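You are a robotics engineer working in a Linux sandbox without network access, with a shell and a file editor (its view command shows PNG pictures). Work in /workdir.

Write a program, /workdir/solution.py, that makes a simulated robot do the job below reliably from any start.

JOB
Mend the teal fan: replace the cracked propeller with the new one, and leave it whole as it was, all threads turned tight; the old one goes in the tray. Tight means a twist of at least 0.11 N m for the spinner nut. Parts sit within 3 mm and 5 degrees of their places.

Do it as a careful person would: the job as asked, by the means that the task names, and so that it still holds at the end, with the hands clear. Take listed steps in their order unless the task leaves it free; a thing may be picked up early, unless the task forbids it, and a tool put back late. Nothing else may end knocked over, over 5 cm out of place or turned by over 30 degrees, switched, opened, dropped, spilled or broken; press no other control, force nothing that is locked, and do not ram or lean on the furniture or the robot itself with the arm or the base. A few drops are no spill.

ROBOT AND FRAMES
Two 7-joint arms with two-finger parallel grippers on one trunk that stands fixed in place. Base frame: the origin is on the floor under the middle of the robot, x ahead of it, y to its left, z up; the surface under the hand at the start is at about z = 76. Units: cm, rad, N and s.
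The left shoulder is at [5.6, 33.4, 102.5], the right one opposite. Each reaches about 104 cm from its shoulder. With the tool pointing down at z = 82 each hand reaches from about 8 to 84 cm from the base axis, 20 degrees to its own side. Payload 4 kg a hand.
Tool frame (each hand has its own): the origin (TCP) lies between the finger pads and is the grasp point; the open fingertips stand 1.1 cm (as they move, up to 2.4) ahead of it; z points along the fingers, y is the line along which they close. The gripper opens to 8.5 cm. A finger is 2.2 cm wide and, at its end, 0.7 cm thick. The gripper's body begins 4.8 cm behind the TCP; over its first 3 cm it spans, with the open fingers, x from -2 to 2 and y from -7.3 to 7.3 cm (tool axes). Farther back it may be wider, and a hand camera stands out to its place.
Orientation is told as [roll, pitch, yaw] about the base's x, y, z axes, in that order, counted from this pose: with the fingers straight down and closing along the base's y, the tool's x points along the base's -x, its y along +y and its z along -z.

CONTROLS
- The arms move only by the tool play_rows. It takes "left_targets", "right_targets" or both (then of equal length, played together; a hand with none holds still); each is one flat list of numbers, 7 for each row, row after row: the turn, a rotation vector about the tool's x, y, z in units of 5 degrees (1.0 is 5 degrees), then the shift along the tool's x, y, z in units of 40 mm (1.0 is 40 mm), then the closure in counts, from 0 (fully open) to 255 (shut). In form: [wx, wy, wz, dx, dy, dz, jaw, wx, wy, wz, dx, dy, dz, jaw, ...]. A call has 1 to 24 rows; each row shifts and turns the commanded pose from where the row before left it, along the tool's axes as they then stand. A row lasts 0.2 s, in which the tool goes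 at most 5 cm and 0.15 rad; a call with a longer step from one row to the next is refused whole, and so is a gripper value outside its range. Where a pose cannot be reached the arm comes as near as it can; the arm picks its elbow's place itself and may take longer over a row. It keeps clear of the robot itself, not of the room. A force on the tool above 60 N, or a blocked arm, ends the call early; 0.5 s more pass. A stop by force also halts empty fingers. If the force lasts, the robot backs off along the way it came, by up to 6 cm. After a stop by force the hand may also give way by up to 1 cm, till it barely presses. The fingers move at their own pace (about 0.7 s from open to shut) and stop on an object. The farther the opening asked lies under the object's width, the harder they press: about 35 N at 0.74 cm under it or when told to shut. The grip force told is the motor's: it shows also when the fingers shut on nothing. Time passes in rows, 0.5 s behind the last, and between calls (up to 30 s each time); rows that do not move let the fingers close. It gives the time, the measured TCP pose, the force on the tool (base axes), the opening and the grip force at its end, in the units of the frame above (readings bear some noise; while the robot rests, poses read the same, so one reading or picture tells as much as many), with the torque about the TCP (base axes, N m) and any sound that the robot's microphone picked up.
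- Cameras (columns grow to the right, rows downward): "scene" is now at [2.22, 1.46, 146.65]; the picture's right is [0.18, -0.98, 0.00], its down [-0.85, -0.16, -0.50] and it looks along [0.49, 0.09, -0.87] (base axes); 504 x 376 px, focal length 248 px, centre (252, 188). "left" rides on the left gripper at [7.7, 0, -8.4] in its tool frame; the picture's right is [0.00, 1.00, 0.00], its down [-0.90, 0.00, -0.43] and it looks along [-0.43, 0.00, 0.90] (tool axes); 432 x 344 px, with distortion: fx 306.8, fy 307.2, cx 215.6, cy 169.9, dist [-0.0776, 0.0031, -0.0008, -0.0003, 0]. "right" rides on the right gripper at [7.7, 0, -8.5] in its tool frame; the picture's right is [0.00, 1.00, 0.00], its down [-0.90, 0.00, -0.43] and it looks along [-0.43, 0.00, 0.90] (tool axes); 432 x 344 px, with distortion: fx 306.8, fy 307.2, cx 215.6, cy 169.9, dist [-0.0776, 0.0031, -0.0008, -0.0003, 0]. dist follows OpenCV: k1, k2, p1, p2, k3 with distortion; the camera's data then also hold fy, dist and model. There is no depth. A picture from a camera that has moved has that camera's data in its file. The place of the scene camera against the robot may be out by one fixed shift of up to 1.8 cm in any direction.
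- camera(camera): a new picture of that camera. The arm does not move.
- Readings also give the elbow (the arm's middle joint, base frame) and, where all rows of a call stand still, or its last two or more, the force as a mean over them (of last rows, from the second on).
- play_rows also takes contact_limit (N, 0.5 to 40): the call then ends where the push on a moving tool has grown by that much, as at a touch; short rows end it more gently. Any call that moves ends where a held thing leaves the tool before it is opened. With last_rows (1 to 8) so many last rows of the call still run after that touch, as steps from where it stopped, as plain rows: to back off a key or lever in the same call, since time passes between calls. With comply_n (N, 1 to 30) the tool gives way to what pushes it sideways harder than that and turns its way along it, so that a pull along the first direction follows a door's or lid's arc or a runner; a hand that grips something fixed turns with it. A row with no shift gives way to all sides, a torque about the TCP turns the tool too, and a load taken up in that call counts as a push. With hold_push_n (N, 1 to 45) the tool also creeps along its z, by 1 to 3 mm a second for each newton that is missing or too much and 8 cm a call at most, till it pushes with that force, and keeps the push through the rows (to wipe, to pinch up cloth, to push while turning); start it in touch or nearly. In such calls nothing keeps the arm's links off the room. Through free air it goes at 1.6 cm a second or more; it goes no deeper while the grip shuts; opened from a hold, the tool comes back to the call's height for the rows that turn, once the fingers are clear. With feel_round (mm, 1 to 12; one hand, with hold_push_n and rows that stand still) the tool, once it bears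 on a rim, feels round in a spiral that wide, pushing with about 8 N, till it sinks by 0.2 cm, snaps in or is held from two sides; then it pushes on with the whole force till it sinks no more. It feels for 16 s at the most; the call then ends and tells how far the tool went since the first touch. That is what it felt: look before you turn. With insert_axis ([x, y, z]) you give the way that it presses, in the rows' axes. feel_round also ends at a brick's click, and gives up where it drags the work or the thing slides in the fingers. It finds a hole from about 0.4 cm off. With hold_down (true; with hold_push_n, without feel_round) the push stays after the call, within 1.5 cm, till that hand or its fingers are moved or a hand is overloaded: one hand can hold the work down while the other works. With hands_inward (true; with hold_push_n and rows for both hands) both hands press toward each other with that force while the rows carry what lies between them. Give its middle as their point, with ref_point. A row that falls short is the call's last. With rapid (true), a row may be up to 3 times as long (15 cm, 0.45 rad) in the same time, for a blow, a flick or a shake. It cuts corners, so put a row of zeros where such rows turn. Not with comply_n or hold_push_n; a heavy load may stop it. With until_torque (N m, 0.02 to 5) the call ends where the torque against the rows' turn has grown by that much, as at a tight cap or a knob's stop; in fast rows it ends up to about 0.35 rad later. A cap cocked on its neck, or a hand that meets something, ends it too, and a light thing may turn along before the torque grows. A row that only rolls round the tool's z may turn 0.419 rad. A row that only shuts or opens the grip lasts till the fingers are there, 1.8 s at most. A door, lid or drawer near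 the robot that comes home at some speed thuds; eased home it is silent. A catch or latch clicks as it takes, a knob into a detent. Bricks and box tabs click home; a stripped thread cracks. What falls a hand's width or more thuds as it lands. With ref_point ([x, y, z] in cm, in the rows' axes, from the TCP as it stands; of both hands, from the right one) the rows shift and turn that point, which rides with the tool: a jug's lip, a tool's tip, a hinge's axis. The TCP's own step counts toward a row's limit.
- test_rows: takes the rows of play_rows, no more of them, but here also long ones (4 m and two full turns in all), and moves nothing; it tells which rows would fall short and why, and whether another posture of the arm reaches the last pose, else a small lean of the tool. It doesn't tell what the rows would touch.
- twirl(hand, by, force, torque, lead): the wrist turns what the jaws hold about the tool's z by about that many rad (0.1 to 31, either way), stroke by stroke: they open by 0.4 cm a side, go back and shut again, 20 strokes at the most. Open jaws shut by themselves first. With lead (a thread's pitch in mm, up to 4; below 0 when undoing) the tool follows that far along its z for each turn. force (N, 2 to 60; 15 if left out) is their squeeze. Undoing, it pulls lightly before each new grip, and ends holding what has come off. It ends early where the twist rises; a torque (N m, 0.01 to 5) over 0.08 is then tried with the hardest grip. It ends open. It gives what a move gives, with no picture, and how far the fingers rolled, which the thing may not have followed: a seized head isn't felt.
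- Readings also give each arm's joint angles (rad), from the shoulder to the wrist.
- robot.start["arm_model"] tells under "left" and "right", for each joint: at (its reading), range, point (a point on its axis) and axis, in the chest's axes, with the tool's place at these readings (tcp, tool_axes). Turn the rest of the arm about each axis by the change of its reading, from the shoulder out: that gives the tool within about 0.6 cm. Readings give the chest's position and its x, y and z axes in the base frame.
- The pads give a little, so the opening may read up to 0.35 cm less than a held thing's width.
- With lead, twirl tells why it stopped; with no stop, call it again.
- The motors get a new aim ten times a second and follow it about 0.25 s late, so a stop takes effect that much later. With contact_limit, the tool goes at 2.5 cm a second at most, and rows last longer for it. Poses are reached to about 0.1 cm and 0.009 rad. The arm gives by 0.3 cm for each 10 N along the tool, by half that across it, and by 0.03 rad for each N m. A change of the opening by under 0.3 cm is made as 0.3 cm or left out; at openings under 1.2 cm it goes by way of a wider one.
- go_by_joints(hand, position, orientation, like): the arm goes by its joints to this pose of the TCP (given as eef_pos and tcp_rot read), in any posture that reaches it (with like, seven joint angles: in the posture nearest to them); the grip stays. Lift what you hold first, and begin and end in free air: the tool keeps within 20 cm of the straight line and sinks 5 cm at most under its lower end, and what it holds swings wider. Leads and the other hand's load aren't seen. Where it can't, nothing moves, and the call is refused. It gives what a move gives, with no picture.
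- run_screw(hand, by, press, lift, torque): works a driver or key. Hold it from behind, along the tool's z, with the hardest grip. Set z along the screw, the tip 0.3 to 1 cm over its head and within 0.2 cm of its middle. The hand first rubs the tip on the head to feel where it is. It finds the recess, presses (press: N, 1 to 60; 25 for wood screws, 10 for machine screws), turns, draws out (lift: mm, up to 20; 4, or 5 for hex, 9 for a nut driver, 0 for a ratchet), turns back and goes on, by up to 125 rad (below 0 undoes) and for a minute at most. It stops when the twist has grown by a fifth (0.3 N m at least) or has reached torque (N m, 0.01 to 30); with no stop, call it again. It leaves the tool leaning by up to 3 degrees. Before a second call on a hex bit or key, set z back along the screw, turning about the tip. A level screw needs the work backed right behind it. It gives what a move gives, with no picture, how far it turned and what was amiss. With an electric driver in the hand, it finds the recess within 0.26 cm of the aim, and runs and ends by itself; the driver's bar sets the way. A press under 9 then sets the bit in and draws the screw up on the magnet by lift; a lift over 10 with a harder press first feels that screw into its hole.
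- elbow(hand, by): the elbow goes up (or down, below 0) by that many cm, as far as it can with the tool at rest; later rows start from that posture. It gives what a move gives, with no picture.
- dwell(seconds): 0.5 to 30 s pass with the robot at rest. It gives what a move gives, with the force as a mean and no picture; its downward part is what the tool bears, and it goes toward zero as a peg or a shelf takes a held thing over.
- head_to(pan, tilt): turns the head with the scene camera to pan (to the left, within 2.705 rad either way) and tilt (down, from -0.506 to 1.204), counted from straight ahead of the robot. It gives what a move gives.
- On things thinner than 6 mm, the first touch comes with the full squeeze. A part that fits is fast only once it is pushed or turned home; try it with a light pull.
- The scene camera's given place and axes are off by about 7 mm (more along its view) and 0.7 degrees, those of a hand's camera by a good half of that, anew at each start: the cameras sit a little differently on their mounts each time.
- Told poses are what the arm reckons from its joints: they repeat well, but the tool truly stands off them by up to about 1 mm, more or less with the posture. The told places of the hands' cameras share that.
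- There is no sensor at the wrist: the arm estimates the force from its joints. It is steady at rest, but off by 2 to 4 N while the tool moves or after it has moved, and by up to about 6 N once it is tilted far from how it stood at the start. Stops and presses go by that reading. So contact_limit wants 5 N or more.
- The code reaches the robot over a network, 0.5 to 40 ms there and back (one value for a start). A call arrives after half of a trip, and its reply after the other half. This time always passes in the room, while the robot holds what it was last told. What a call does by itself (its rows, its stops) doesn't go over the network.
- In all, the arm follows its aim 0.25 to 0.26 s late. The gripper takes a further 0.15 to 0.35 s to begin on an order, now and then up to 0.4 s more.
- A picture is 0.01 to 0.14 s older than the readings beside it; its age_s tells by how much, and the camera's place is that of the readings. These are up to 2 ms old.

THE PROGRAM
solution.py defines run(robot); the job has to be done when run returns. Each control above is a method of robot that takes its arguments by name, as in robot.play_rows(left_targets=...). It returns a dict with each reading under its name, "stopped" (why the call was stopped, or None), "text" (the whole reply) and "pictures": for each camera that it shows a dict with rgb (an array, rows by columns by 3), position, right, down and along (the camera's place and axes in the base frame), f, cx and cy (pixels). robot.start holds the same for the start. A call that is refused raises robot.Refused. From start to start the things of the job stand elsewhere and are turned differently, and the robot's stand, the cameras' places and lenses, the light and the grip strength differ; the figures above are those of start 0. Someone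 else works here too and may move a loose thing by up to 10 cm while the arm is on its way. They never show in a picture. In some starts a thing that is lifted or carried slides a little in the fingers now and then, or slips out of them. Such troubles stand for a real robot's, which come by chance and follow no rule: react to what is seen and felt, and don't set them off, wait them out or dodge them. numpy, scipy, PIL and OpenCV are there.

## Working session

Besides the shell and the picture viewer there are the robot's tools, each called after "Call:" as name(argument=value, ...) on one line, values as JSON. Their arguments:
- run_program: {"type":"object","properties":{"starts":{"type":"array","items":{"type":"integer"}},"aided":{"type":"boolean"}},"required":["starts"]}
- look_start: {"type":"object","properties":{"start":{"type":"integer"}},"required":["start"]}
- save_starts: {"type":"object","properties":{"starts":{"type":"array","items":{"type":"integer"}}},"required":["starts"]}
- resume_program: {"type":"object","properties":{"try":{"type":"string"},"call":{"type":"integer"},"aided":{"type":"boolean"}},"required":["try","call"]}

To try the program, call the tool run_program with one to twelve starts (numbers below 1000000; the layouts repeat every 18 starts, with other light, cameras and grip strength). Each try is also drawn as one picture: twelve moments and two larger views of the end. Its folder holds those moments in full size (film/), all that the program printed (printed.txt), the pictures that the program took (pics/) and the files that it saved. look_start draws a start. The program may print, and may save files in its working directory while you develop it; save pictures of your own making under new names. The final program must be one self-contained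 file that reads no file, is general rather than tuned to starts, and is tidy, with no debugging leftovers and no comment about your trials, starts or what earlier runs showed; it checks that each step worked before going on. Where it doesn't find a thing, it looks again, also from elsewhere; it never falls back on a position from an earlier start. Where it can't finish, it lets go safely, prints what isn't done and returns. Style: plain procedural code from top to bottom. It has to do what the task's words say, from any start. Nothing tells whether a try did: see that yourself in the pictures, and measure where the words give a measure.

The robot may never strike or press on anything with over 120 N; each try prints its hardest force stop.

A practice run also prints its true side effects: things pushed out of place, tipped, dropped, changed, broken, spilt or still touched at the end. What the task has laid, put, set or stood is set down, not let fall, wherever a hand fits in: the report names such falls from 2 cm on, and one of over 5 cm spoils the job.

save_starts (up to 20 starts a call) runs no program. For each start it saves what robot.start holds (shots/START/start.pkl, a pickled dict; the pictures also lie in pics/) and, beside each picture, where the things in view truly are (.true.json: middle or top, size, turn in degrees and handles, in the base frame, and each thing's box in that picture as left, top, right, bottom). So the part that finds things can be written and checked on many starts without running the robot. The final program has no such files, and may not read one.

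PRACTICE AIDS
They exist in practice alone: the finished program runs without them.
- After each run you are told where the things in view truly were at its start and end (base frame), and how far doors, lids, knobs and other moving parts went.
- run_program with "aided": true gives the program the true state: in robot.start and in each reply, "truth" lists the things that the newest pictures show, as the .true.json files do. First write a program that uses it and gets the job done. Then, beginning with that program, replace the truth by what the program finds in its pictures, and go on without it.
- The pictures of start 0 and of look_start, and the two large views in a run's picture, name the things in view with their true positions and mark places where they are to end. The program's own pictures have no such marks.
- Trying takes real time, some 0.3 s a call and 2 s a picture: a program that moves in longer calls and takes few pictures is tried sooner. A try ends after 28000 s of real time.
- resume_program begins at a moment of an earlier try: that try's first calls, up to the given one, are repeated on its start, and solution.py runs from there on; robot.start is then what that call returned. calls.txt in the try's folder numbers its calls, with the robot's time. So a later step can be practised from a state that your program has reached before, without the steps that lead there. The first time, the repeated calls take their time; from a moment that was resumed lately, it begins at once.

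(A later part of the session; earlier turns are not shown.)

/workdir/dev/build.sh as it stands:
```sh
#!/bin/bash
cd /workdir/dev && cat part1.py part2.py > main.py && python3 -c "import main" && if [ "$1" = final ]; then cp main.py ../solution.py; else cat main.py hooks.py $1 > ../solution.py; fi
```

```bash
cd /workdir/dev; sed -n '421,$p' part2.py; cat hooks.py
```

```text
def grip(hand, part):
    kind = KINDS[part['kind']]
    width = set_jaw(hand, 0)
    if abs(width - kind['width']) > 0.3:
        set_jaw(hand, kind['gape'])
        raise Setback(f"the fingers didn't close on the {part['name']}")
    note_hold(hand, part, part['pose'])
    look_in_hand(hand)


def pick_up(hand, part):
    """Take a part from the table."""
    for _ in range(3):
        if part['on'] == 'lost':
            find(hand, part)
        wanted = nearest(part['pose'][5] + np.pi, -np.pi) if part['kind'] == 'dome' else part['yaw']
        yaw = clear_yaw(hand, part['pose'], wanted, THIRD if part['kind'] == 'dome' else np.pi / 8)
        if reach_for(hand, part, yaw):
            grip(hand, part)
            move(hand, raised(job['aim'][hand], 3), 1.0)
            return
        part['on'] = 'lost'
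    raise Setback(f"the {part['name']} couldn't be made out")


def let_go(hand, on):
    part = job['held'][hand]
    part['pose'], part['on'], job['held'][hand] = held_pose(hand) * [1, 1, 1, 0, 0, 1], on, None
    set_jaw(hand, KINDS[part['kind']]['gape'])
    move(hand, raised(job['aim'][hand], 5), 1.5)
    job['aim'][hand] = measured(hand)


def set_down(hand, place, z, on):
    """Lower the held part till it stands on a level surface, let go, and check that it stands there."""
    part = job['held'][hand]
    yaw = clear_yaw(hand, place, part['yaw'], np.pi / 8)
    turn = yaw - measured(hand)[5]
    goal = tool_for(hand, upright(place, z, held_pose(hand)[5] + turn), yaw)
    travel(hand, raised(goal, 4.5))
    move(hand, raised(goal, 1.5), 0.5, contact_limit=8)
    move(hand, raised(goal, -1.0), 0.15, contact_limit=6)
    if held_pose(hand)[2] > z + 1.2:
        raise Setback(f"the {part['name']} met something before it stood")
    let_go(hand, on)
    part['pose'][2] = z
    pose = pin_down(look(hand), part, part['pose'])
    if pose is None:
        part['on'] = 'lost'
    else:
        part['pose'] = pose


def park(hand):
    part = job['held'][hand]
    part['parking'] = free_place(part)
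    set_down(hand, part['parking'], TABLE, 'table')


def reach_on_fan(hand, part):
    """Bring the open fingers round a part that sits on the fan, measuring the fan again if it isn't there."""
    for _ in range(2):
        part['pose'] = np.r_[place_on_fan(part)[:2], part['pose'][2], place_on_fan(part)[3:]]
        if reach_for(hand, part, part['yaw']):
            return
        measure_fan(hand)
    raise Setback(f"the {part['name']} couldn't be made out on the fan")


def lift_off(hand, part):
    """Draw the held part straight up off its post or shaft."""
    kind = KINDS[part['kind']]
    rise = TABLE + kind['meets'] + 1.0 - held_pose(hand)[2]
    reply = move(hand, raised(job['aim'][hand], rise), 0.15 if part['kind'] == 'clip' else 0.4, contact_limit=25)
    if reply['stopped']:
        move(hand, raised(job['aim'][hand], part['pose'][2] - held_pose(hand)[2]), 0.2, contact_limit=8)
        let_go(hand, 'fan')
        raise Setback(f"the {part['name']} doesn't come off")


def lower_onto(hand, part, goal):
    """Thread the held part onto its post or shaft, feeling for the hole if it rests on the tip."""
    kind = KINDS[part['kind']]
    above = kind['meets'] - kind['rests'] + 0.6
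    for twist in (0, 0, 0.008, -0.008):
        tool = tool_for(hand, goal + [0, 0, 0, 0, 0, twist], part['yaw'])
        move(hand, raised(tool, above), 1.0)
        move(hand, raised(tool, -0.5), 0.15 if above < 3 else 0.25, contact_limit=6)
        if held_pose(hand)[2] > goal[2] + 0.3:
            order('play_rows', **{hand + '_targets': [0, 0, 0, 0, 0, 0, 255] * 2}, hold_push_n=8, feel_round=4)
            job['aim'][hand] = measured(hand)
            check_hold(hand)
        if held_pose(hand)[2] < goal[2] + 0.3:
            return
        move(hand, raised(job['aim'][hand], goal[2] + above + 0.5 - held_pose(hand)[2]), 0.4)
        if look_in_hand(hand)[1] > 0.2:
            break
    raise Setback(f"the {part['name']} doesn't go on")


def bring_over_fan(hand, part):
    """Fetch a part and hold it over its place on the fan; gives a picture from there."""
    pick_up(hand, part)
    over = raised(place_on_fan(part, 'meets'), 2.0)
    travel(hand, tool_for(hand, over, part['yaw']))
    view, slid = look_in_hand(hand)
    if slid > (0.35 if part['kind'] == 'dome' else 0.12):
        raise Setback(f"the {part['name']} has slid in the fingers")
    return view


def check_on_fan(part, views):
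    """Check that a part sits at its proper height on the fan."""
    home = place_on_fan(part)
    if part['kind'] == 'dome':
        pose, score = fit(views, DOME_RING, home, [0.1, 0.1, 0.3, 0.02, 0.02, 0])
        error = abs(pose[2] - home[2]) + POST_CIRCLE * np.hypot(*pose[3:5])
    else:
        pose, score = fit(views, KINDS[part['kind']]['outline'][:32], home, [0.1, 0.1, 0.3, 0, 0, 0])
        error = np.linalg.norm((pose - home)[:3])
    part['pose'] = np.r_[pose[:3], home[3:]]
    if score < 0.8 * KINDS[part['kind']]['plain'] or error > 0.45:
        raise Setback(f"the {part['name']} doesn't sit right")


# ---------------------------------------------------------------- the steps of the job

def get_bearings():
    for hand in ('left', 'right'):
        move(hand, raised(job['aim'][hand], max(OVER_FAN + 6 - job['aim'][hand][2], 0)))
    job['fan'] = sight_fan()
    job['tray'] = sight('tray', 'red', TRAY, TABLE + 3, np.pi / 2)
    rough = sight('new propeller', 'blue', BLADES, TABLE + 1.2, THIRD)
    job['new']['pose'] = upright(rough, TABLE, rough[5])
    stand_aside('right')
    calibrate('left')
    stand_aside('left')
    calibrate('right')
    find('right', job['new'])
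    survey_table()
    for part in job['parts']:
        if part['on'] == 'fan':
            part['pose'] = place_on_fan(part)
    for clip in job['clips']:
        clip['yaw'] = nearest(job['fan'][5] + clip['turn'], -2.2, np.pi)
    job['dome']['yaw'] = job['fan'][5] - np.pi
    job['dome']['parking'] = free_place(job['dome'])


def take_off(part):
    """Pull a clip or the dome off the fan and set it on the table."""
    if part['on'] == 'fan':
        reach_on_fan('right', part)
        grip('right', part)
        lift_off('right', part)
        park('right')
    if part['on'] == 'lost':
        find('right', part)


def unscrew(nut):
    if nut['on'] == 'fan':
        measure_fan('right')
        reach_on_fan('right', nut)
        for _ in range(4):
            why = twirl('right', -14, 0.5)[1]
            nut['pose'] = upright(nut['pose'], job['aim']['right'][2] - KINDS['nut']['grip'], 0)
            if 'come off' in why:
                break
        else:
            raise Setback("the spinner nut doesn't come off its thread")
        note_hold('right', nut, nut['pose'])
        lift_off('right', nut)
        park('right')
    if nut['on'] == 'lost':
        find('right', nut)


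def scrap(old):
    """Take the cracked propeller off the shaft and lay it in the tray."""
    stand_aside('right')
    find_tray()
    if old['on'] == 'fan':
        measure_fan('left')
        reach_on_fan('left', old)
        job['new']['turn'] = old['pose'][5] - job['fan'][5]
        grip('left', old)
        lift_off('left', old)
    elif old['on'] != 'tray':
        pick_up('left', old)
    if old['on'] == 'hand':
        set_down('left', job['tray'], TABLE + 0.4, 'tray')
    find_tray()
    if old['on'] != 'tray' or apart(old['pose'], job['tray']) > 2.5:
        old['on'] = 'lost'
        raise Setback("the cracked propeller doesn't lie in the tray")
    stand_aside('left')


def put_on(part):
    """Set the new propeller or the dome on the fan."""
    if part['on'] != 'fan':
        measure_fan('right')
        bring_over_fan('right', part)
        lower_onto('right', part, place_on_fan(part, 'rests'))
        let_go('right', 'fan')
    check_on_fan(part, measure_fan('right'))


def screw_on(nut):
    if nut['on'] != 'fan':
        bring_over_fan('right', nut)
        lower_onto('right', nut, place_on_fan(nut, 'rests'))
        nut['pose'], nut['on'], job['held']['right'] = place_on_fan(nut, 'rests'), 'fan', None
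    else:
        reach_on_fan('right', nut)
    firm = 0
    for _ in range(8):
        rolled, why = twirl('right', 14, TIGHT)
        firm = firm + 1 if 'torque' in why and rolled < 0.5 else 0
        if firm:
            break
    set_jaw('right', KINDS['nut']['gape'])
    move('right', raised(job['aim']['right'], 5), 1.5)
    job['aim']['right'] = measured('right')
    check_on_fan(nut, measure_fan('right'))
    if not firm:
        raise Setback("the spinner nut doesn't get tight")


def click_on(clip):
    if clip['on'] != 'fan':
        view = bring_over_fan('right', clip)
        post = place_on_fan(clip, 'rests')
        eyelet = scan([view], EYELET, upright(post, FAN_Z, 0), 0.6, 0.05, 1.0)
        eyelet, score = fit([view], EYELET, eyelet, [0.03, 0.03, 0, 0, 0, 0], (1.0, 0.7))
        if score < 0.3:
            raise Setback("the post isn't where it was")
        post[:2] = (post[:2] + eyelet[:2]) / 2
        lower_onto('right', clip, post)
    else:
        reach_on_fan('right', clip)
        grip('right', clip)
    clicked = False
    for push in (21, 25, 29):
        reply = move('right', raised(job['aim']['right'], -0.2 - 0.04 * push), 0.06, contact_limit=push)
        clicked = 'snap' in reply['text'] or 'click' in reply['text']
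        if clicked:
            break
    let_go('right', 'fan')
    if not clicked:
        raise Setback(f"the {clip['name']} doesn't click home")


def inspect():
    views = measure_fan('right')
    for part in (job['dome'], *job['clips']):
        check_on_fan(part, views)


def recover():
    """After a setback: draw the hands straight up, and set down what they hold."""
    for hand in ('right', 'left'):
        job['aim'][hand] = measured(hand)
        if job['aim'][hand][2] < OVER_FAN - 1:
            move(hand, raised(job['aim'][hand], min(6, OVER_FAN - job['aim'][hand][2])), 0.6)
            job['aim'][hand] = measured(hand)
        if job['held'][hand] and hand == 'left':
            set_down(hand, job['tray'], TABLE + 0.4, 'tray')
        elif job['held'][hand]:
            park(hand)


def persist(step, *parts):
    """Do a step, with new attempts after setbacks.  Tells whether it got done."""
    for attempt in range(7):
        try:
            if attempt:
                recover()
            step(*parts)
            return True
        except (Setback, job['robot'].Refused) as trouble:
            print(f'Setback: {trouble}')
    return False


def withdraw():
    for hand in ('right', 'left'):
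        stand_aside(hand)


def run(robot):
    def part(name, kind, colour, on='fan', circle=0.0, turn=0.0, yaw=MID_YAW['right']):
        return dict(name=name, kind=kind, colour=colour, on=on, circle=circle, turn=turn, yaw=yaw, pose=None)

    clips = [part(f'{which} clip', 'clip', 'grey', circle=POST_CIRCLE, turn=turn)
             for which, turn in (('far', 0.0), ('right', -THIRD), ('left', THIRD))]
    dome, nut = part('dome', 'dome', 'teal'), part('spinner nut', 'nut', 'pale')
    old = part('cracked propeller', 'hub', 'yellow', yaw=MID_YAW['left'])
    new = part('new propeller', 'hub', 'blue', on='lost')
    job.update(robot=robot, reading=robot.start, parts=[*clips, dome, nut, old, new], clips=clips, dome=dome,
               new=new, fan=upright((45, 0), FAN_Z, 0), held={'left': None, 'right': None},
               jaw={'left': 0.0, 'right': 0.0}, mount={name: np.zeros(6) for name in ('scene', 'left', 'right')})
    job['aim'] = {hand: measured(hand) for hand in ('left', 'right')}

    steps = [('find the fan, the new propeller and the tray', get_bearings)]
    steps += [(f"pull off the {clip['name']}", take_off, clip) for clip in clips]
    steps += [('lift off the dome', take_off, dome), ('unscrew the spinner nut', unscrew, nut),
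              ('lay the cracked propeller in the tray', scrap, old), ('fit the new propeller', put_on, new),
              ('tighten the spinner nut', screw_on, nut), ('put the dome back', put_on, dome)]
    steps += [(f"click on the {clip['name']}", click_on, clip) for clip in clips]
    steps += [('check the closed fan', inspect)]
    while steps and persist(*steps[0][1:]):
        steps.pop(0)
    if steps:
        persist(recover)
    persist(withdraw)
    print('Not done: ' + '; '.join(step[0] for step in steps) if steps else 'The fan is mended.')


# ======== development hooks
import pickle as _pk, sys as _sys, time as _time
np.set_printoptions(precision=2, suppress=True, linewidth=220)
_dev = dict(n=0, truth=None, calls=0, last='')
_NAMES = {'clip': 'push-on clip', 'nut': 'spinner nut', 'dome': 'wire dome'}
def _t(): return f"[{job['reading']['t']:.0f}s #{_dev['calls']}]"
def _true(part, near):
    name = _NAMES.get(part['kind'], part['name'])
    L = [t for t in _dev['truth'] or [] if t['name'] == name and 'centre' in t]
    if not L: return None
    t = min(L, key=lambda t: apart(t['centre'], near)); c = np.array(t['centre'][:2]); a = np.radians(t['yaw'])
    if part['kind'] == 'dome': a += np.pi / 2; c = c - 0.97 * heading(a)
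    if part['kind'] == 'hub': c = c - level_turn(a) @ [0.97, 0.05]
    return np.array([*c, t['foot_top_z'][0], t['tilt'], 0, a])
def _err(part, pose):
    t = _true(part, pose)
    if t is None: return f'pose {pose[:3]} (no truth)'
    yaw = np.degrees(nearest(pose[5] - t[5], 0, THIRD)) if part['kind'] in ('dome', 'hub') else 0
    return f'pose {pose[:3]} err {(pose - t)[:3]} yawerr {yaw:.1f} tilt {t[3]:.0f}'
def _fan():
    L = [t for t in _dev['truth'] or [] if t['name'] == 'teal fan']
    if not L: return f"fan {job['fan']}"
    a = np.radians(L[0]['yaw'] + 90); c = np.array(L[0]['centre'][:2]) - 0.97 * heading(a)
    return f"fan {job['fan'][:2]} {np.degrees(job['fan'][5]):.2f} err {job['fan'][:2] - c} {np.degrees(job['fan'][5] - a):.1f} tilt {L[0]['tilt']}"
_order = order
def order(control, **k):
    r = _order(control, **k); _dev['calls'] += 1
    if r.get('truth'): _dev['truth'] = r['truth']
    keys = ('t:', 'left_', 'right_', 'chest', 'head pan', 'right joints', 'left joints', 'stops so')
    extra = [l[:170] for l in r['text'].split('\n') if l and not l.startswith(keys)] if control != 'camera' else []
    if extra:
        h = k.get('hand') or ('left' if 'left_targets' in k else 'right')
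        txt = ' | '.join(extra).replace('the force on the tool changed by as much as was asked; the commanded pose now lies on the row\'s line, as far along as the tool got', 'touch')
        print('   ', _t(), control, h, r.get(h + '_eef_pos'), r.get(h + '_tcp_rot'), 'w', r.get(h + '_width'), 'F', r.get(h + '_wrist_force'), txt, 'STOP=' + str(r['stopped'])[:40] if control == 'twirl' else '')
    return r
_look = look
def look(camera):
    v = _look(camera); _dev['n'] += 1
    f = _sys._getframe(1); tag = f.f_code.co_name
    if tag in ('hover', 'glance', 'glances'): tag = f.f_back.f_code.co_name
    if tag.startswith('<'): tag = 'measure_fan'
    _dev['last'] = f"{_dev['n']:03d}_{camera}_{tag}"
    _pk.dump({'pic': v['picture'], 'mount': job['mount'][camera], 'fingers': v.get('fingers'), 'r': {k: x for k, x in job['reading'].items() if k not in ('pictures', 'truth', 'arm_model')}, 'truth': _dev['truth'], 'fan': job['fan'], 'call': _dev['calls']}, open(_dev['last'] + '.pkl', 'wb'))
    return v
_fit = fit
def fit(*a, **k):
    p, s = _fit(*a, **k); _dev['score'] = round(float(s), 2); return p, s
def _wrap(name, after):
    f = globals()[name]
    def g(*a, **k):
        try: out = f(*a, **k)
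        except Setback:
            print('   ', _t(), name, 'RAISED', _dev['last'], 'score', _dev.get('score')); raise
        print('   ', _t(), name, after(out, *a)); return out
    globals()[name] = g
_wrap('pin_down', lambda o, v, p, g: f"{p['name']} {_dev['last']} score {_dev['score']} " + ('NONE ' + _err(p, g) if o is None else _err(p, o)))
_wrap('look_in_hand', lambda o, h: f"{_dev['last']} score {_dev['score']} slid {o[1]:.2f} in hand {job['held'][h]['place_in_hand']} " + _err(job['held'][h], held_pose(h)))
_wrap('calibrate', lambda o, h: f"{h} {job['mount'][h][:3]} {np.degrees(job['mount'][h][3:])} score {_dev['score']} " + _fan())
_wrap('measure_fan', lambda o, h: f"{h} {_dev['last']} score {_dev['score']} " + _fan())
_wrap('free_place', lambda o, p: f"{p['name']} {o}")
_wrap('find_tray', lambda o: f"{job['tray']} true {[t['centre'] for t in _dev['truth'] or [] if t['name'] == 'tray' and 'centre' in t]}")
_wrap('lower_onto', lambda o, h, p, g: f"{p['name']} off {(held_pose(h) - g)[:3]}")
_wrap('check_on_fan', lambda o, p, v: f"{p['name']} score {_dev['score']} off {(p['pose'] - place_on_fan(p))[:3]} " + _err(p, p['pose']))
_persist = persist
def persist(step, *parts):
    print(_t(), 'STEP', step.__name__, [p['name'] for p in parts])
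    _pk.dump({k: v for k, v in job.items() if k not in ('robot', 'reading')}, open(f"job_{_dev['calls']}.state", 'wb'))
    return _persist(step, *parts)
```

```bash
cd /workdir/dev; ./build.sh
```

```text
(no output)
```

Call:
run_program(starts=[0,5,10,15], aided=true)

```text
start 0: the program ran to its end; ended at 1039 s after 355 calls; force stops 11, the hardest at 90 N; side effects: sf clip is still touched; picture: runs/017_start0/film.png
truly, at the start (base frame, cm): teal fan middle [39.8, 3.8, 84.8], turned -83.0 degrees; new propeller middle [42.9, -23.9, 77.5], turned 28.0 degrees; wire dome middle [39.8, 3.8, 94.5], turned -83.0 degrees; push-on clip middle [51.4, 5.3, 93.3], turned -83.0 degrees; push-on clip middle [31.1, 13.8, 93.3], turned -83.0 degrees; push-on clip middle [34.0, -8.1, 93.3], turned -83.0 degrees; cracked propeller middle [39.0, 2.7, 90.7], turned -83.0 degrees; tray top [37.8, 34.9, 76.4], turned -88.0 degrees; tray middle [37.8, 34.9, 77.7], turned -88.0 degrees; test block lid middle [57.2, 40.0, 79.0], turned to -0.0 degrees (shut 0.0, open 100.0); quick-connect test block middle [58.0, 40.0, 78.1], turned -90.0 degrees
truly, at the end (base frame, cm): teal fan middle [59.3, -15.6, 84.8], turned -121.0 degrees; new propeller middle [59.4, -15.3, 90.7], turned -13.0 degrees; wire dome middle [59.2, -15.6, 94.5], turned -121.0 degrees; spinner nut middle [58.5, -15.1, 93.4], turned 52.0 degrees; push-on clip middle [36.0, -44.8, 106.8], turned -8.0 degrees; push-on clip middle [53.9, -35.9, 76.9], turned -83.0 degrees; cracked propeller middle [38.1, 33.9, 77.9], turned -84.0 degrees; tray top [37.8, 34.9, 76.4], turned -88.0 degrees; tray middle [37.8, 34.9, 77.7], turned -88.0 degrees; test block lid middle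 [57.2, 40.0, 79.0], turned to -0.0 degrees (shut 0.0, open 100.0); quick-connect test block middle [58.0, 40.0, 78.1], turned -90.0 degrees; new white capacitor middle [53.1, 63.7, 76.9], turned -70.0 degrees
truly, parts that move: test block lid turns from 0 (shut) to 100 (open) degrees: -0 at the start, -0 to -0 on the way, -0 at the end; fan head turns from 0 (shut) to 35 (open) degrees: 0.1 at the start, 0.1 to 0.1 on the way, 0.1 at the end
 at 68 N (the readings are from after the stop); the commanded pose is now the measured one 
Setback: the right hand was stopped: stopped in row 4 (right hand): the force on the tool passed its limit at 68 N (the readings are from after the stop); the commanded pose is now the measured one
    [1016s #342] free_place far clip [ 60.5  -17.45]
    [1017s #343] play_rows right [61.52, -17.74, 98.15] [-0.033, 0.056, -3.019] w 1.83 F [-1.2, 0.6, 5.3] stopped in row 4 (right hand): the force on the tool passed its limit at 79 N (the readings are from after the stop); the commanded pose is now the measured one 
Setback: the right hand was stopped: stopped in row 4 (right hand): the force on the tool passed its limit at 79 N (the readings are from after the stop); the commanded pose is now the measured one
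    [1021s #345] free_place far clip [ 60.5  -17.45]
    [1022s #346] play_rows right [61.5, -17.76, 98.16] [-0.03, 0.058, -3.021] w 1.83 F [-2.5, -1.3, 5.1] stopped in row 4 (right hand): the force on the tool passed its limit at 90 N (the readings are from after the stop); the commanded pose is now the measured one 
Setback: the right hand was stopped: stopped in row 4 (right hand): the force on the tool passed its limit at 90 N (the readings are from after the stop); the commanded pose is now the measured one
    [1026s #348] free_place far clip [ 60.5  -17.45]
    [1028s #349] play_rows right [61.46, -17.8, 98.11] [-0.035, 0.049, -3.021] w 1.83 F [-1.4, -0.6, 4.2] stopped in row 4 (right hand): the force on the tool passed its limit at 69 N (the readings are from after the stop); the commanded pose is now the measured one 
Setback: the right hand was stopped: stopped in row 4 (right hand): the force on the tool passed its limit at 69 N (the readings are from after the stop); the commanded pose is now the measured one
    [1032s #351] free_place far clip [ 60.5  -17.45]
    [1033s #352] play_rows right [61.54, -17.77, 98.12] [-0.037, 0.057, -3.019] w 1.83 F [-0.8, -0.2, 4.4] stopped in row 4 (right hand): the force on the tool passed its limit at 68 N (the readings are from after the stop); the commanded pose is now the measured one 
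Setback: the right hand was stopped: stopped in row 4 (right hand): the force on the tool passed its limit at 68 N (the readings are from after the stop); the commanded pose is now the measured one
[1034s #353] STEP withdraw []
Not done: click on the far clip; click on the right clip; click on the left clip; check the closed fan

start 5: the program ran to its end; ended at 966 s after 312 calls; force stops 12, the hardest at 103 N; side effects: sf clip is still touched; picture: runs/017_start5/film.png
truly, at the start (base frame, cm): teal fan middle [47.7, -7.7, 84.8], turned -74.0 degrees; new propeller middle [47.5, -39.1, 77.5], turned 40.0 degrees; wire dome middle [47.8, -7.7, 94.5], turned -74.0 degrees; spinner nut middle [46.8, -8.0, 93.4], turned -74.0 degrees; push-on clip middle [37.7, 0.9, 93.3], turned -74.0 degrees; push-on clip middle [43.7, -20.3, 93.3], turned -74.0 degrees; cracked propeller middle [47.1, -8.9, 90.7], turned -74.0 degrees; tray top [41.1, 22.2, 76.4], turned -91.0 degrees; tray middle [41.1, 22.2, 77.7], turned -91.0 degrees; test block lid middle [62.2, 30.0, 79.0], turned to -0.0 degrees (shut 0.0, open 100.0); quick-connect test block middle [63.0, 30.0, 78.1], turned -90.0 degrees
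truly, at the end (base frame, cm): teal fan middle [68.1, -24.2, 84.8], turned -112.0 degrees; new propeller middle [68.2, -23.7, 90.7], turned 5.0 degrees; wire dome middle [68.1, -24.2, 94.5], turned -112.0 degrees; push-on clip middle [35.9, -49.8, 107.1], turned -11.0 degrees; push-on clip middle [59.5, -49.3, 76.9], turned -74.0 degrees; push-on clip middle [63.0, -38.8, 76.9], turned -74.0 degrees; cracked propeller middle [41.5, 21.4, 77.9], turned -74.0 degrees; tray top [41.1, 22.2, 76.4], turned -91.0 degrees; tray middle [41.1, 22.2, 77.7], turned -91.0 degrees; new white capacitor middle [58.1, 53.7, 76.9], turned -70.0 degrees; test block lid middle [62.2, 30.0, 79.0], turned to -0.0 degrees (shut 0.0, open 100.0); quick-connect test block middle [63.0, 30.0, 78.1], turned -90.0 degrees; new black capacitor middle [65.3, 56.9, 76.9], turned -20.0 degrees
truly, parts that move: test block lid turns from 0 (shut) to 100 (open) degrees: -0 at the start, -0 to -0 on the way, -0 at the end; fan head turns from 0 (shut) to 35 (open) degrees: 0.1 at the start, 0.1 to 0.2 on the way, 0.2 at the end; fan rotor turns from 0 (shut) to 360 (open) degrees: -0 at the start, -0 to -0 on the way, -0 at the end
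 limit at 76 N (the readings are from after the stop); the commanded pose is now the measured one 
Setback: the right hand was stopped: stopped in row 5 (right hand): the force on the tool passed its limit at 76 N (the readings are from after the stop); the commanded pose is now the measured one
    [942s #299] free_place far clip [ 66.   -30.94]
    [943s #300] play_rows right [66.61, -31.09, 97.55] [-0.016, 0.065, -2.855] w 1.85 F [-2.1, -1.4, 4.1] stopped in row 5 (right hand): the force on the tool passed its limit at 70 N (the readings are from after the stop); the commanded pose is now the measured one 
Setback: the right hand was stopped: stopped in row 5 (right hand): the force on the tool passed its limit at 70 N (the readings are from after the stop); the commanded pose is now the measured one
    [948s #302] free_place far clip [ 66.   -30.94]
    [949s #303] play_rows right [66.64, -31.13, 97.58] [-0.014, 0.066, -2.859] w 1.85 F [-3.6, 0.4, 4.9] stopped in row 5 (right hand): the force on the tool passed its limit at 69 N (the readings are from after the stop); the commanded pose is now the measured one 
Setback: the right hand was stopped: stopped in row 5 (right hand): the force on the tool passed its limit at 69 N (the readings are from after the stop); the commanded pose is now the measured one
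    [953s #305] free_place far clip [ 66.   -30.94]
    [955s #306] play_rows right [66.64, -31.13, 97.53] [-0.014, 0.063, -2.857] w 1.85 F [-3.4, -1.6, 4.2] stopped in row 5 (right hand): the force on the tool passed its limit at 99 N (the readings are from after the stop); the commanded pose is now the measured one 
Setback: the right hand was stopped: stopped in row 5 (right hand): the force on the tool passed its limit at 99 N (the readings are from after the stop); the commanded pose is now the measured one
    [959s #308] free_place far clip [ 66.   -30.94]
    [961s #309] play_rows right [66.61, -31.09, 97.57] [-0.016, 0.065, -2.856] w 1.85 F [-2.5, -2.3, 4.0] stopped in row 5 (right hand): the force on the tool passed its limit at 89 N (the readings are from after the stop); the commanded pose is now the measured one 
Setback: the right hand was stopped: stopped in row 5 (right hand): the force on the tool passed its limit at 89 N (the readings are from after the stop); the commanded pose is now the measured one
[962s #310] STEP withdraw []
Not done: click on the far clip; click on the right clip; click on the left clip; check the closed fan

start 10: the program ran to its end; ended at 564 s after 250 calls; force stops 0; side effects: none; picture: runs/017_start10/film.png
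truly, at the start (base frame, cm): teal fan middle [35.8, -13.1, 84.8], turned -111.0 degrees; new propeller middle [39.7, -49.9, 77.5], turned 28.0 degrees; wire dome middle [35.8, -13.2, 94.5], turned -111.0 degrees; push-on clip middle [46.8, -17.3, 93.3], turned -111.0 degrees; push-on clip middle [32.9, -0.3, 93.3], turned -111.0 degrees; push-on clip middle [25.1, -20.8, 93.3], turned -111.0 degrees; cracked propeller middle [34.6, -13.7, 90.7], turned -111.0 degrees; tray top [32.8, 17.8, 76.4], turned -93.0 degrees; red motor lead middle [70.5, -49.7, 83.2]; fan head middle [76.9, -50.4, 86.1], turned to 0.1 degrees (shut 0.0, open 35.0); teal fan leaflet middle [72.0, -1.2, 89.3], turned -90.0 degrees; fan rotor middle [85.8, -44.5, 92.5], turned to -0.0 degrees (shut 0.0, open 360.0); taped splice middle [66.4, -60.7, 76.5], turned -90.0 degrees; test block lid middle [52.2, 25.0, 79.0], turned to -0.0 degrees (shut 0.0, open 100.0)
truly, at the end (base frame, cm): teal fan middle [35.8, -13.2, 84.8], turned -111.0 degrees; new propeller middle [39.7, -49.9, 77.5], turned 28.0 degrees; wire dome middle [35.8, -76.7, 78.7], turned -111.0 degrees; spinner nut middle [53.6, -44.3, 77.1], turned 58.0 degrees; push-on clip middle [53.1, -36.9, 76.9], turned -111.0 degrees; push-on clip middle [61.0, -40.2, 76.9], turned -111.0 degrees; push-on clip middle [59.8, -32.4, 76.9], turned -111.0 degrees; cracked propeller middle [32.6, 16.8, 77.9], turned -111.0 degrees; tray top [32.8, 17.8, 76.4], turned -93.0 degrees; new white capacitor middle [48.1, 48.7, 76.9], turned -70.0 degrees; new black capacitor middle [55.3, 51.9, 76.9], turned -20.0 degrees; test block lid middle [52.2, 25.0, 79.0], turned to -0.0 degrees (shut 0.0, open 100.0); capacitor meter middle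 [58.0, 60.0, 78.3], turned -90.0 degrees; quick-connect test block middle [53.0, 25.0, 78.1], turned -90.0 degrees; insulating tape middle [47.0, 70.0, 76.9], turned -90.0 degrees; tray middle [32.8, 17.8, 77.7], turned -93.0 degrees
truly, parts that move: fan head turns from 0 (shut) to 35 (open) degrees: 0.1 at the start, 0.1 to 0.1 on the way, 0.1 at the end; fan rotor turns from 0 (shut) to 360 (open) degrees: -0 at the start, -0 to -0 on the way, -0 at the end; test block lid turns from 0 (shut) to 100 (open) degrees: -0 at the start, -0 to -0 on the way, -0 at the end
s #121] twirl right [34.94, -12.88, 95.86] [0.007, -0.021, 0.461] w 5.0 F [-0.3, 0.1, 1.2] fingers rolled: -13.998 | strokes: 6 STOP=None
    [419s #122] twirl right [34.91, -12.91, 96.53] [-0.014, -0.023, 1.508] w 3.28 F [1.7, 0.9, 1.5] fingers rolled: -10.472 | strokes: 4 | stopped: it has come off its thread and is still held STOP=it has come off its thread and is still 
    [420s #123] free_place spinner nut [ 53.5  -44.35]
    [436s #129] play_rows right [53.69, -44.33, 79.09] [-0.012, -0.024, -2.398] w 3.28 F [1.7, -0.1, 4.8] stopped in row 11 (right hand): touch 
    [439s #132] pin_down spinner nut 034_right_set_down score 0.81 pose [ 53.71 -44.28  76.  ] err [0.11 0.02 0.  ] yawerr 0.0 tilt 0
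[439s #132] STEP scrap ['cracked propeller']
    [446s #136] find_tray [33.   17.75 79.4   0.    0.    1.52] true [[32.8, 17.8, 77.7]]
    [454s #140] measure_fan left 037_left_measure_fan score 0.61 fan [ 34.97 -12.84] -20.99 err [0.07 0.01] 0.0 tilt 0
    [460s #144] pin_down cracked propeller 038_left_reach_for score 0.7 pose [ 34.93 -12.88  89.22] err [ 0.03 -0.01  0.02] yawerr 0.0 tilt 0
    [466s #148] look_in_hand 039_left_look_in_hand score 0.54 slid 0.01 in hand [-0.02 -0.02  4.2 ] pose [ 34.92 -12.88  89.22] err [ 0.02 -0.01  0.02] yawerr 0.0 tilt 0
    [481s #154] play_rows left [33.01, 17.7, 80.59] [-0.002, 0.002, 2.398] w 3.76 F [1.0, -0.8, 0.2] stopped in row 13 (left hand): touch 
    [484s #157] pin_down cracked propeller 040_left_set_down score 0.77 pose [32.99 17.7  76.4 ] err [ 0.09 -0.02  0.  ] yawerr 0.0 tilt 0
    [497s #170] find_tray RAISED 045_scene_glances score 0.77
Setback: the tray isn't to be seen
    [508s #183] find_tray RAISED 050_scene_glances score 0.77
Setback: the tray isn't to be seen
    [518s #196] find_tray RAISED 055_scene_glances score 0.77
Setback: the tray isn't to be seen
    [529s #209] find_tray RAISED 060_scene_glances score 0.77
Setback: the tray isn't to be seen
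    [539s #222] find_tray RAISED 065_scene_glances score 0.77
Setback: the tray isn't to be seen
    [550s #235] find_tray RAISED 070_scene_glances score 0.77
Setback: the tray isn't to be seen
    [560s #248] find_tray RAISED 075_scene_glances score 0.77
Setback: the tray isn't to be seen
[560s #248] STEP recover []
[560s #248] STEP withdraw []
Not done: lay the cracked propeller in the tray; fit the new propeller; tighten the spinner nut; put the dome back; click on the far clip; click on the right clip; click on the left clip; check the closed fan

start 15: the program ran to its end; ended at 593 s after 252 calls; force stops 0; side effects: none; picture: runs/017_start15/film.png
truly, at the start (base frame, cm): teal fan middle [51.6, -3.6, 84.8], turned -88.0 degrees; new propeller middle [46.7, -33.1, 77.5], turned -136.0 degrees; wire dome middle [51.6, -3.6, 94.5], turned -88.0 degrees; spinner nut middle [50.6, -3.7, 93.4], turned -88.0 degrees; push-on clip middle [63.3, -3.2, 93.3], turned -88.0 degrees; push-on clip middle [43.9, 7.1, 93.3], turned -88.0 degrees; push-on clip middle [44.7, -14.9, 93.3], turned -88.0 degrees; cracked propeller middle [50.7, -4.6, 90.7], turned -88.0 degrees; tray top [36.9, 26.6, 76.4], turned -87.0 degrees; tray middle [36.9, 26.6, 77.7], turned -87.0 degrees
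truly, at the end (base frame, cm): teal fan middle [51.6, -3.6, 84.8], turned -88.0 degrees; new propeller middle [46.7, -33.1, 77.5], turned -136.0 degrees; wire dome middle [42.0, -58.2, 78.7], turned -88.0 degrees; spinner nut middle [37.6, -80.8, 77.1], turned -93.0 degrees; push-on clip middle [64.1, -30.6, 76.9], turned -88.0 degrees; push-on clip middle [46.0, -78.7, 76.9], turned -88.0 degrees; push-on clip middle [29.7, -75.8, 76.9], turned -88.0 degrees; cracked propeller middle [36.9, 25.8, 77.9], turned -88.0 degrees; tray top [36.9, 26.6, 76.4], turned -87.0 degrees; tray middle [36.9, 26.6, 77.7], turned -87.0 degrees; test block lid middle [57.3, 35.0, 79.0], turned to -0.0 degrees (shut 0.0, open 100.0); new white capacitor middle [53.1, 58.7, 76.9], turned -70.0 degrees; quick-connect test block middle [58.0, 35.0, 78.1], turned -90.0 degrees; new black capacitor middle [60.3, 61.9, 76.9], turned -20.0 degrees
truly, parts that move: test block lid turns from 0 (shut) to 100 (open) degrees: -0 at the start, -0 to -0 on the way, -0 at the end; fan head turns from 0 (shut) to 35 (open) degrees: 0.1 at the start, 0.1 to 0.1 on the way, 0.1 at the end; fan rotor turns from 0 (shut) to 360 (open) degrees: -0 at the start, -0 to -0 on the way, -0 at the end
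=None
    [426s #123] twirl right [50.63, -3.7, 96.13] [0.0, -0.002, 0.74] w 4.9 F [-0.6, -0.8, -2.0] fingers rolled: -12.566 | strokes: 5 STOP=None
    [445s #124] twirl right [50.67, -3.67, 96.67] [0.0, -0.004, 0.74] w 3.27 F [2.5, -2.3, -1.4] fingers rolled: -3.142 | strokes: 2 | stopped: it has come off its thread and is still held STOP=it has come off its thread and is still 
    [447s #125] free_place spinner nut [ 37.5  -80.73]
    [462s #131] play_rows right [37.54, -80.87, 79.19] [0.002, 0.0, -2.398] w 3.27 F [0.9, -1.6, -0.3] stopped in row 13 (right hand): touch 
    [465s #134] pin_down spinner nut 034_right_set_down score 0.77 pose [ 37.62 -80.81  76.  ] err [ 0.02 -0.01  0.  ] yawerr 0.0 tilt 0
[465s #134] STEP scrap ['cracked propeller']
    [473s #138] find_tray [36.75 26.75 79.4   0.    0.    0.05] true [[36.9, 26.6, 77.7]]
    [480s #142] measure_fan left 037_left_measure_fan score 0.58 fan [50.58 -3.61] 1.69 err [-0.05  0.02] -0.3 tilt 0
    [487s #146] pin_down cracked propeller 038_left_reach_for score 0.62 pose [50.57 -3.66 89.22] err [-0.04  0.07  0.02] yawerr -1.0 tilt 0
    [493s #150] look_in_hand 039_left_look_in_hand score 0.54 slid 0.04 in hand [-0.02  0.03  4.28] pose [50.58 -3.7  89.22] err [-0.03  0.03  0.02] yawerr -1.0 tilt 0
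    [508s #156] play_rows left [36.78, 26.71, 80.74] [-0.002, 0.0, 2.402] w 3.69 F [-0.6, -0.6, 0.7] stopped in row 12 (left hand): touch 
    [511s #159] pin_down cracked propeller 040_left_set_down score 0.74 pose [36.72 26.77 76.4 ] err [-0.1 -0.   0. ] yawerr 0.0 tilt 0
    [524s #172] find_tray RAISED 045_scene_glances score 0.74
Setback: the tray isn't to be seen
    [535s #185] find_tray RAISED 050_scene_glances score 0.74
Setback: the tray isn't to be seen
    [546s #198] find_tray RAISED 055_scene_glances score 0.74
Setback: the tray isn't to be seen
    [557s #211] find_tray RAISED 060_scene_glances score 0.74
Setback: the tray isn't to be seen
    [568s #224] find_tray RAISED 065_scene_glances score 0.74
Setback: the tray isn't to be seen
    [578s #237] find_tray RAISED 070_scene_glances score 0.74
Setback: the tray isn't to be seen
    [589s #250] find_tray RAISED 075_scene_glances score 0.74
Setback: the tray isn't to be seen
[589s #250] STEP recover []
[589s #250] STEP withdraw []
Not done: lay the cracked propeller in the tray; fit the new propeller; tighten the spinner nut; put the dome back; click on the far clip; click on the right clip; click on the left clip; check the closed fan
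```

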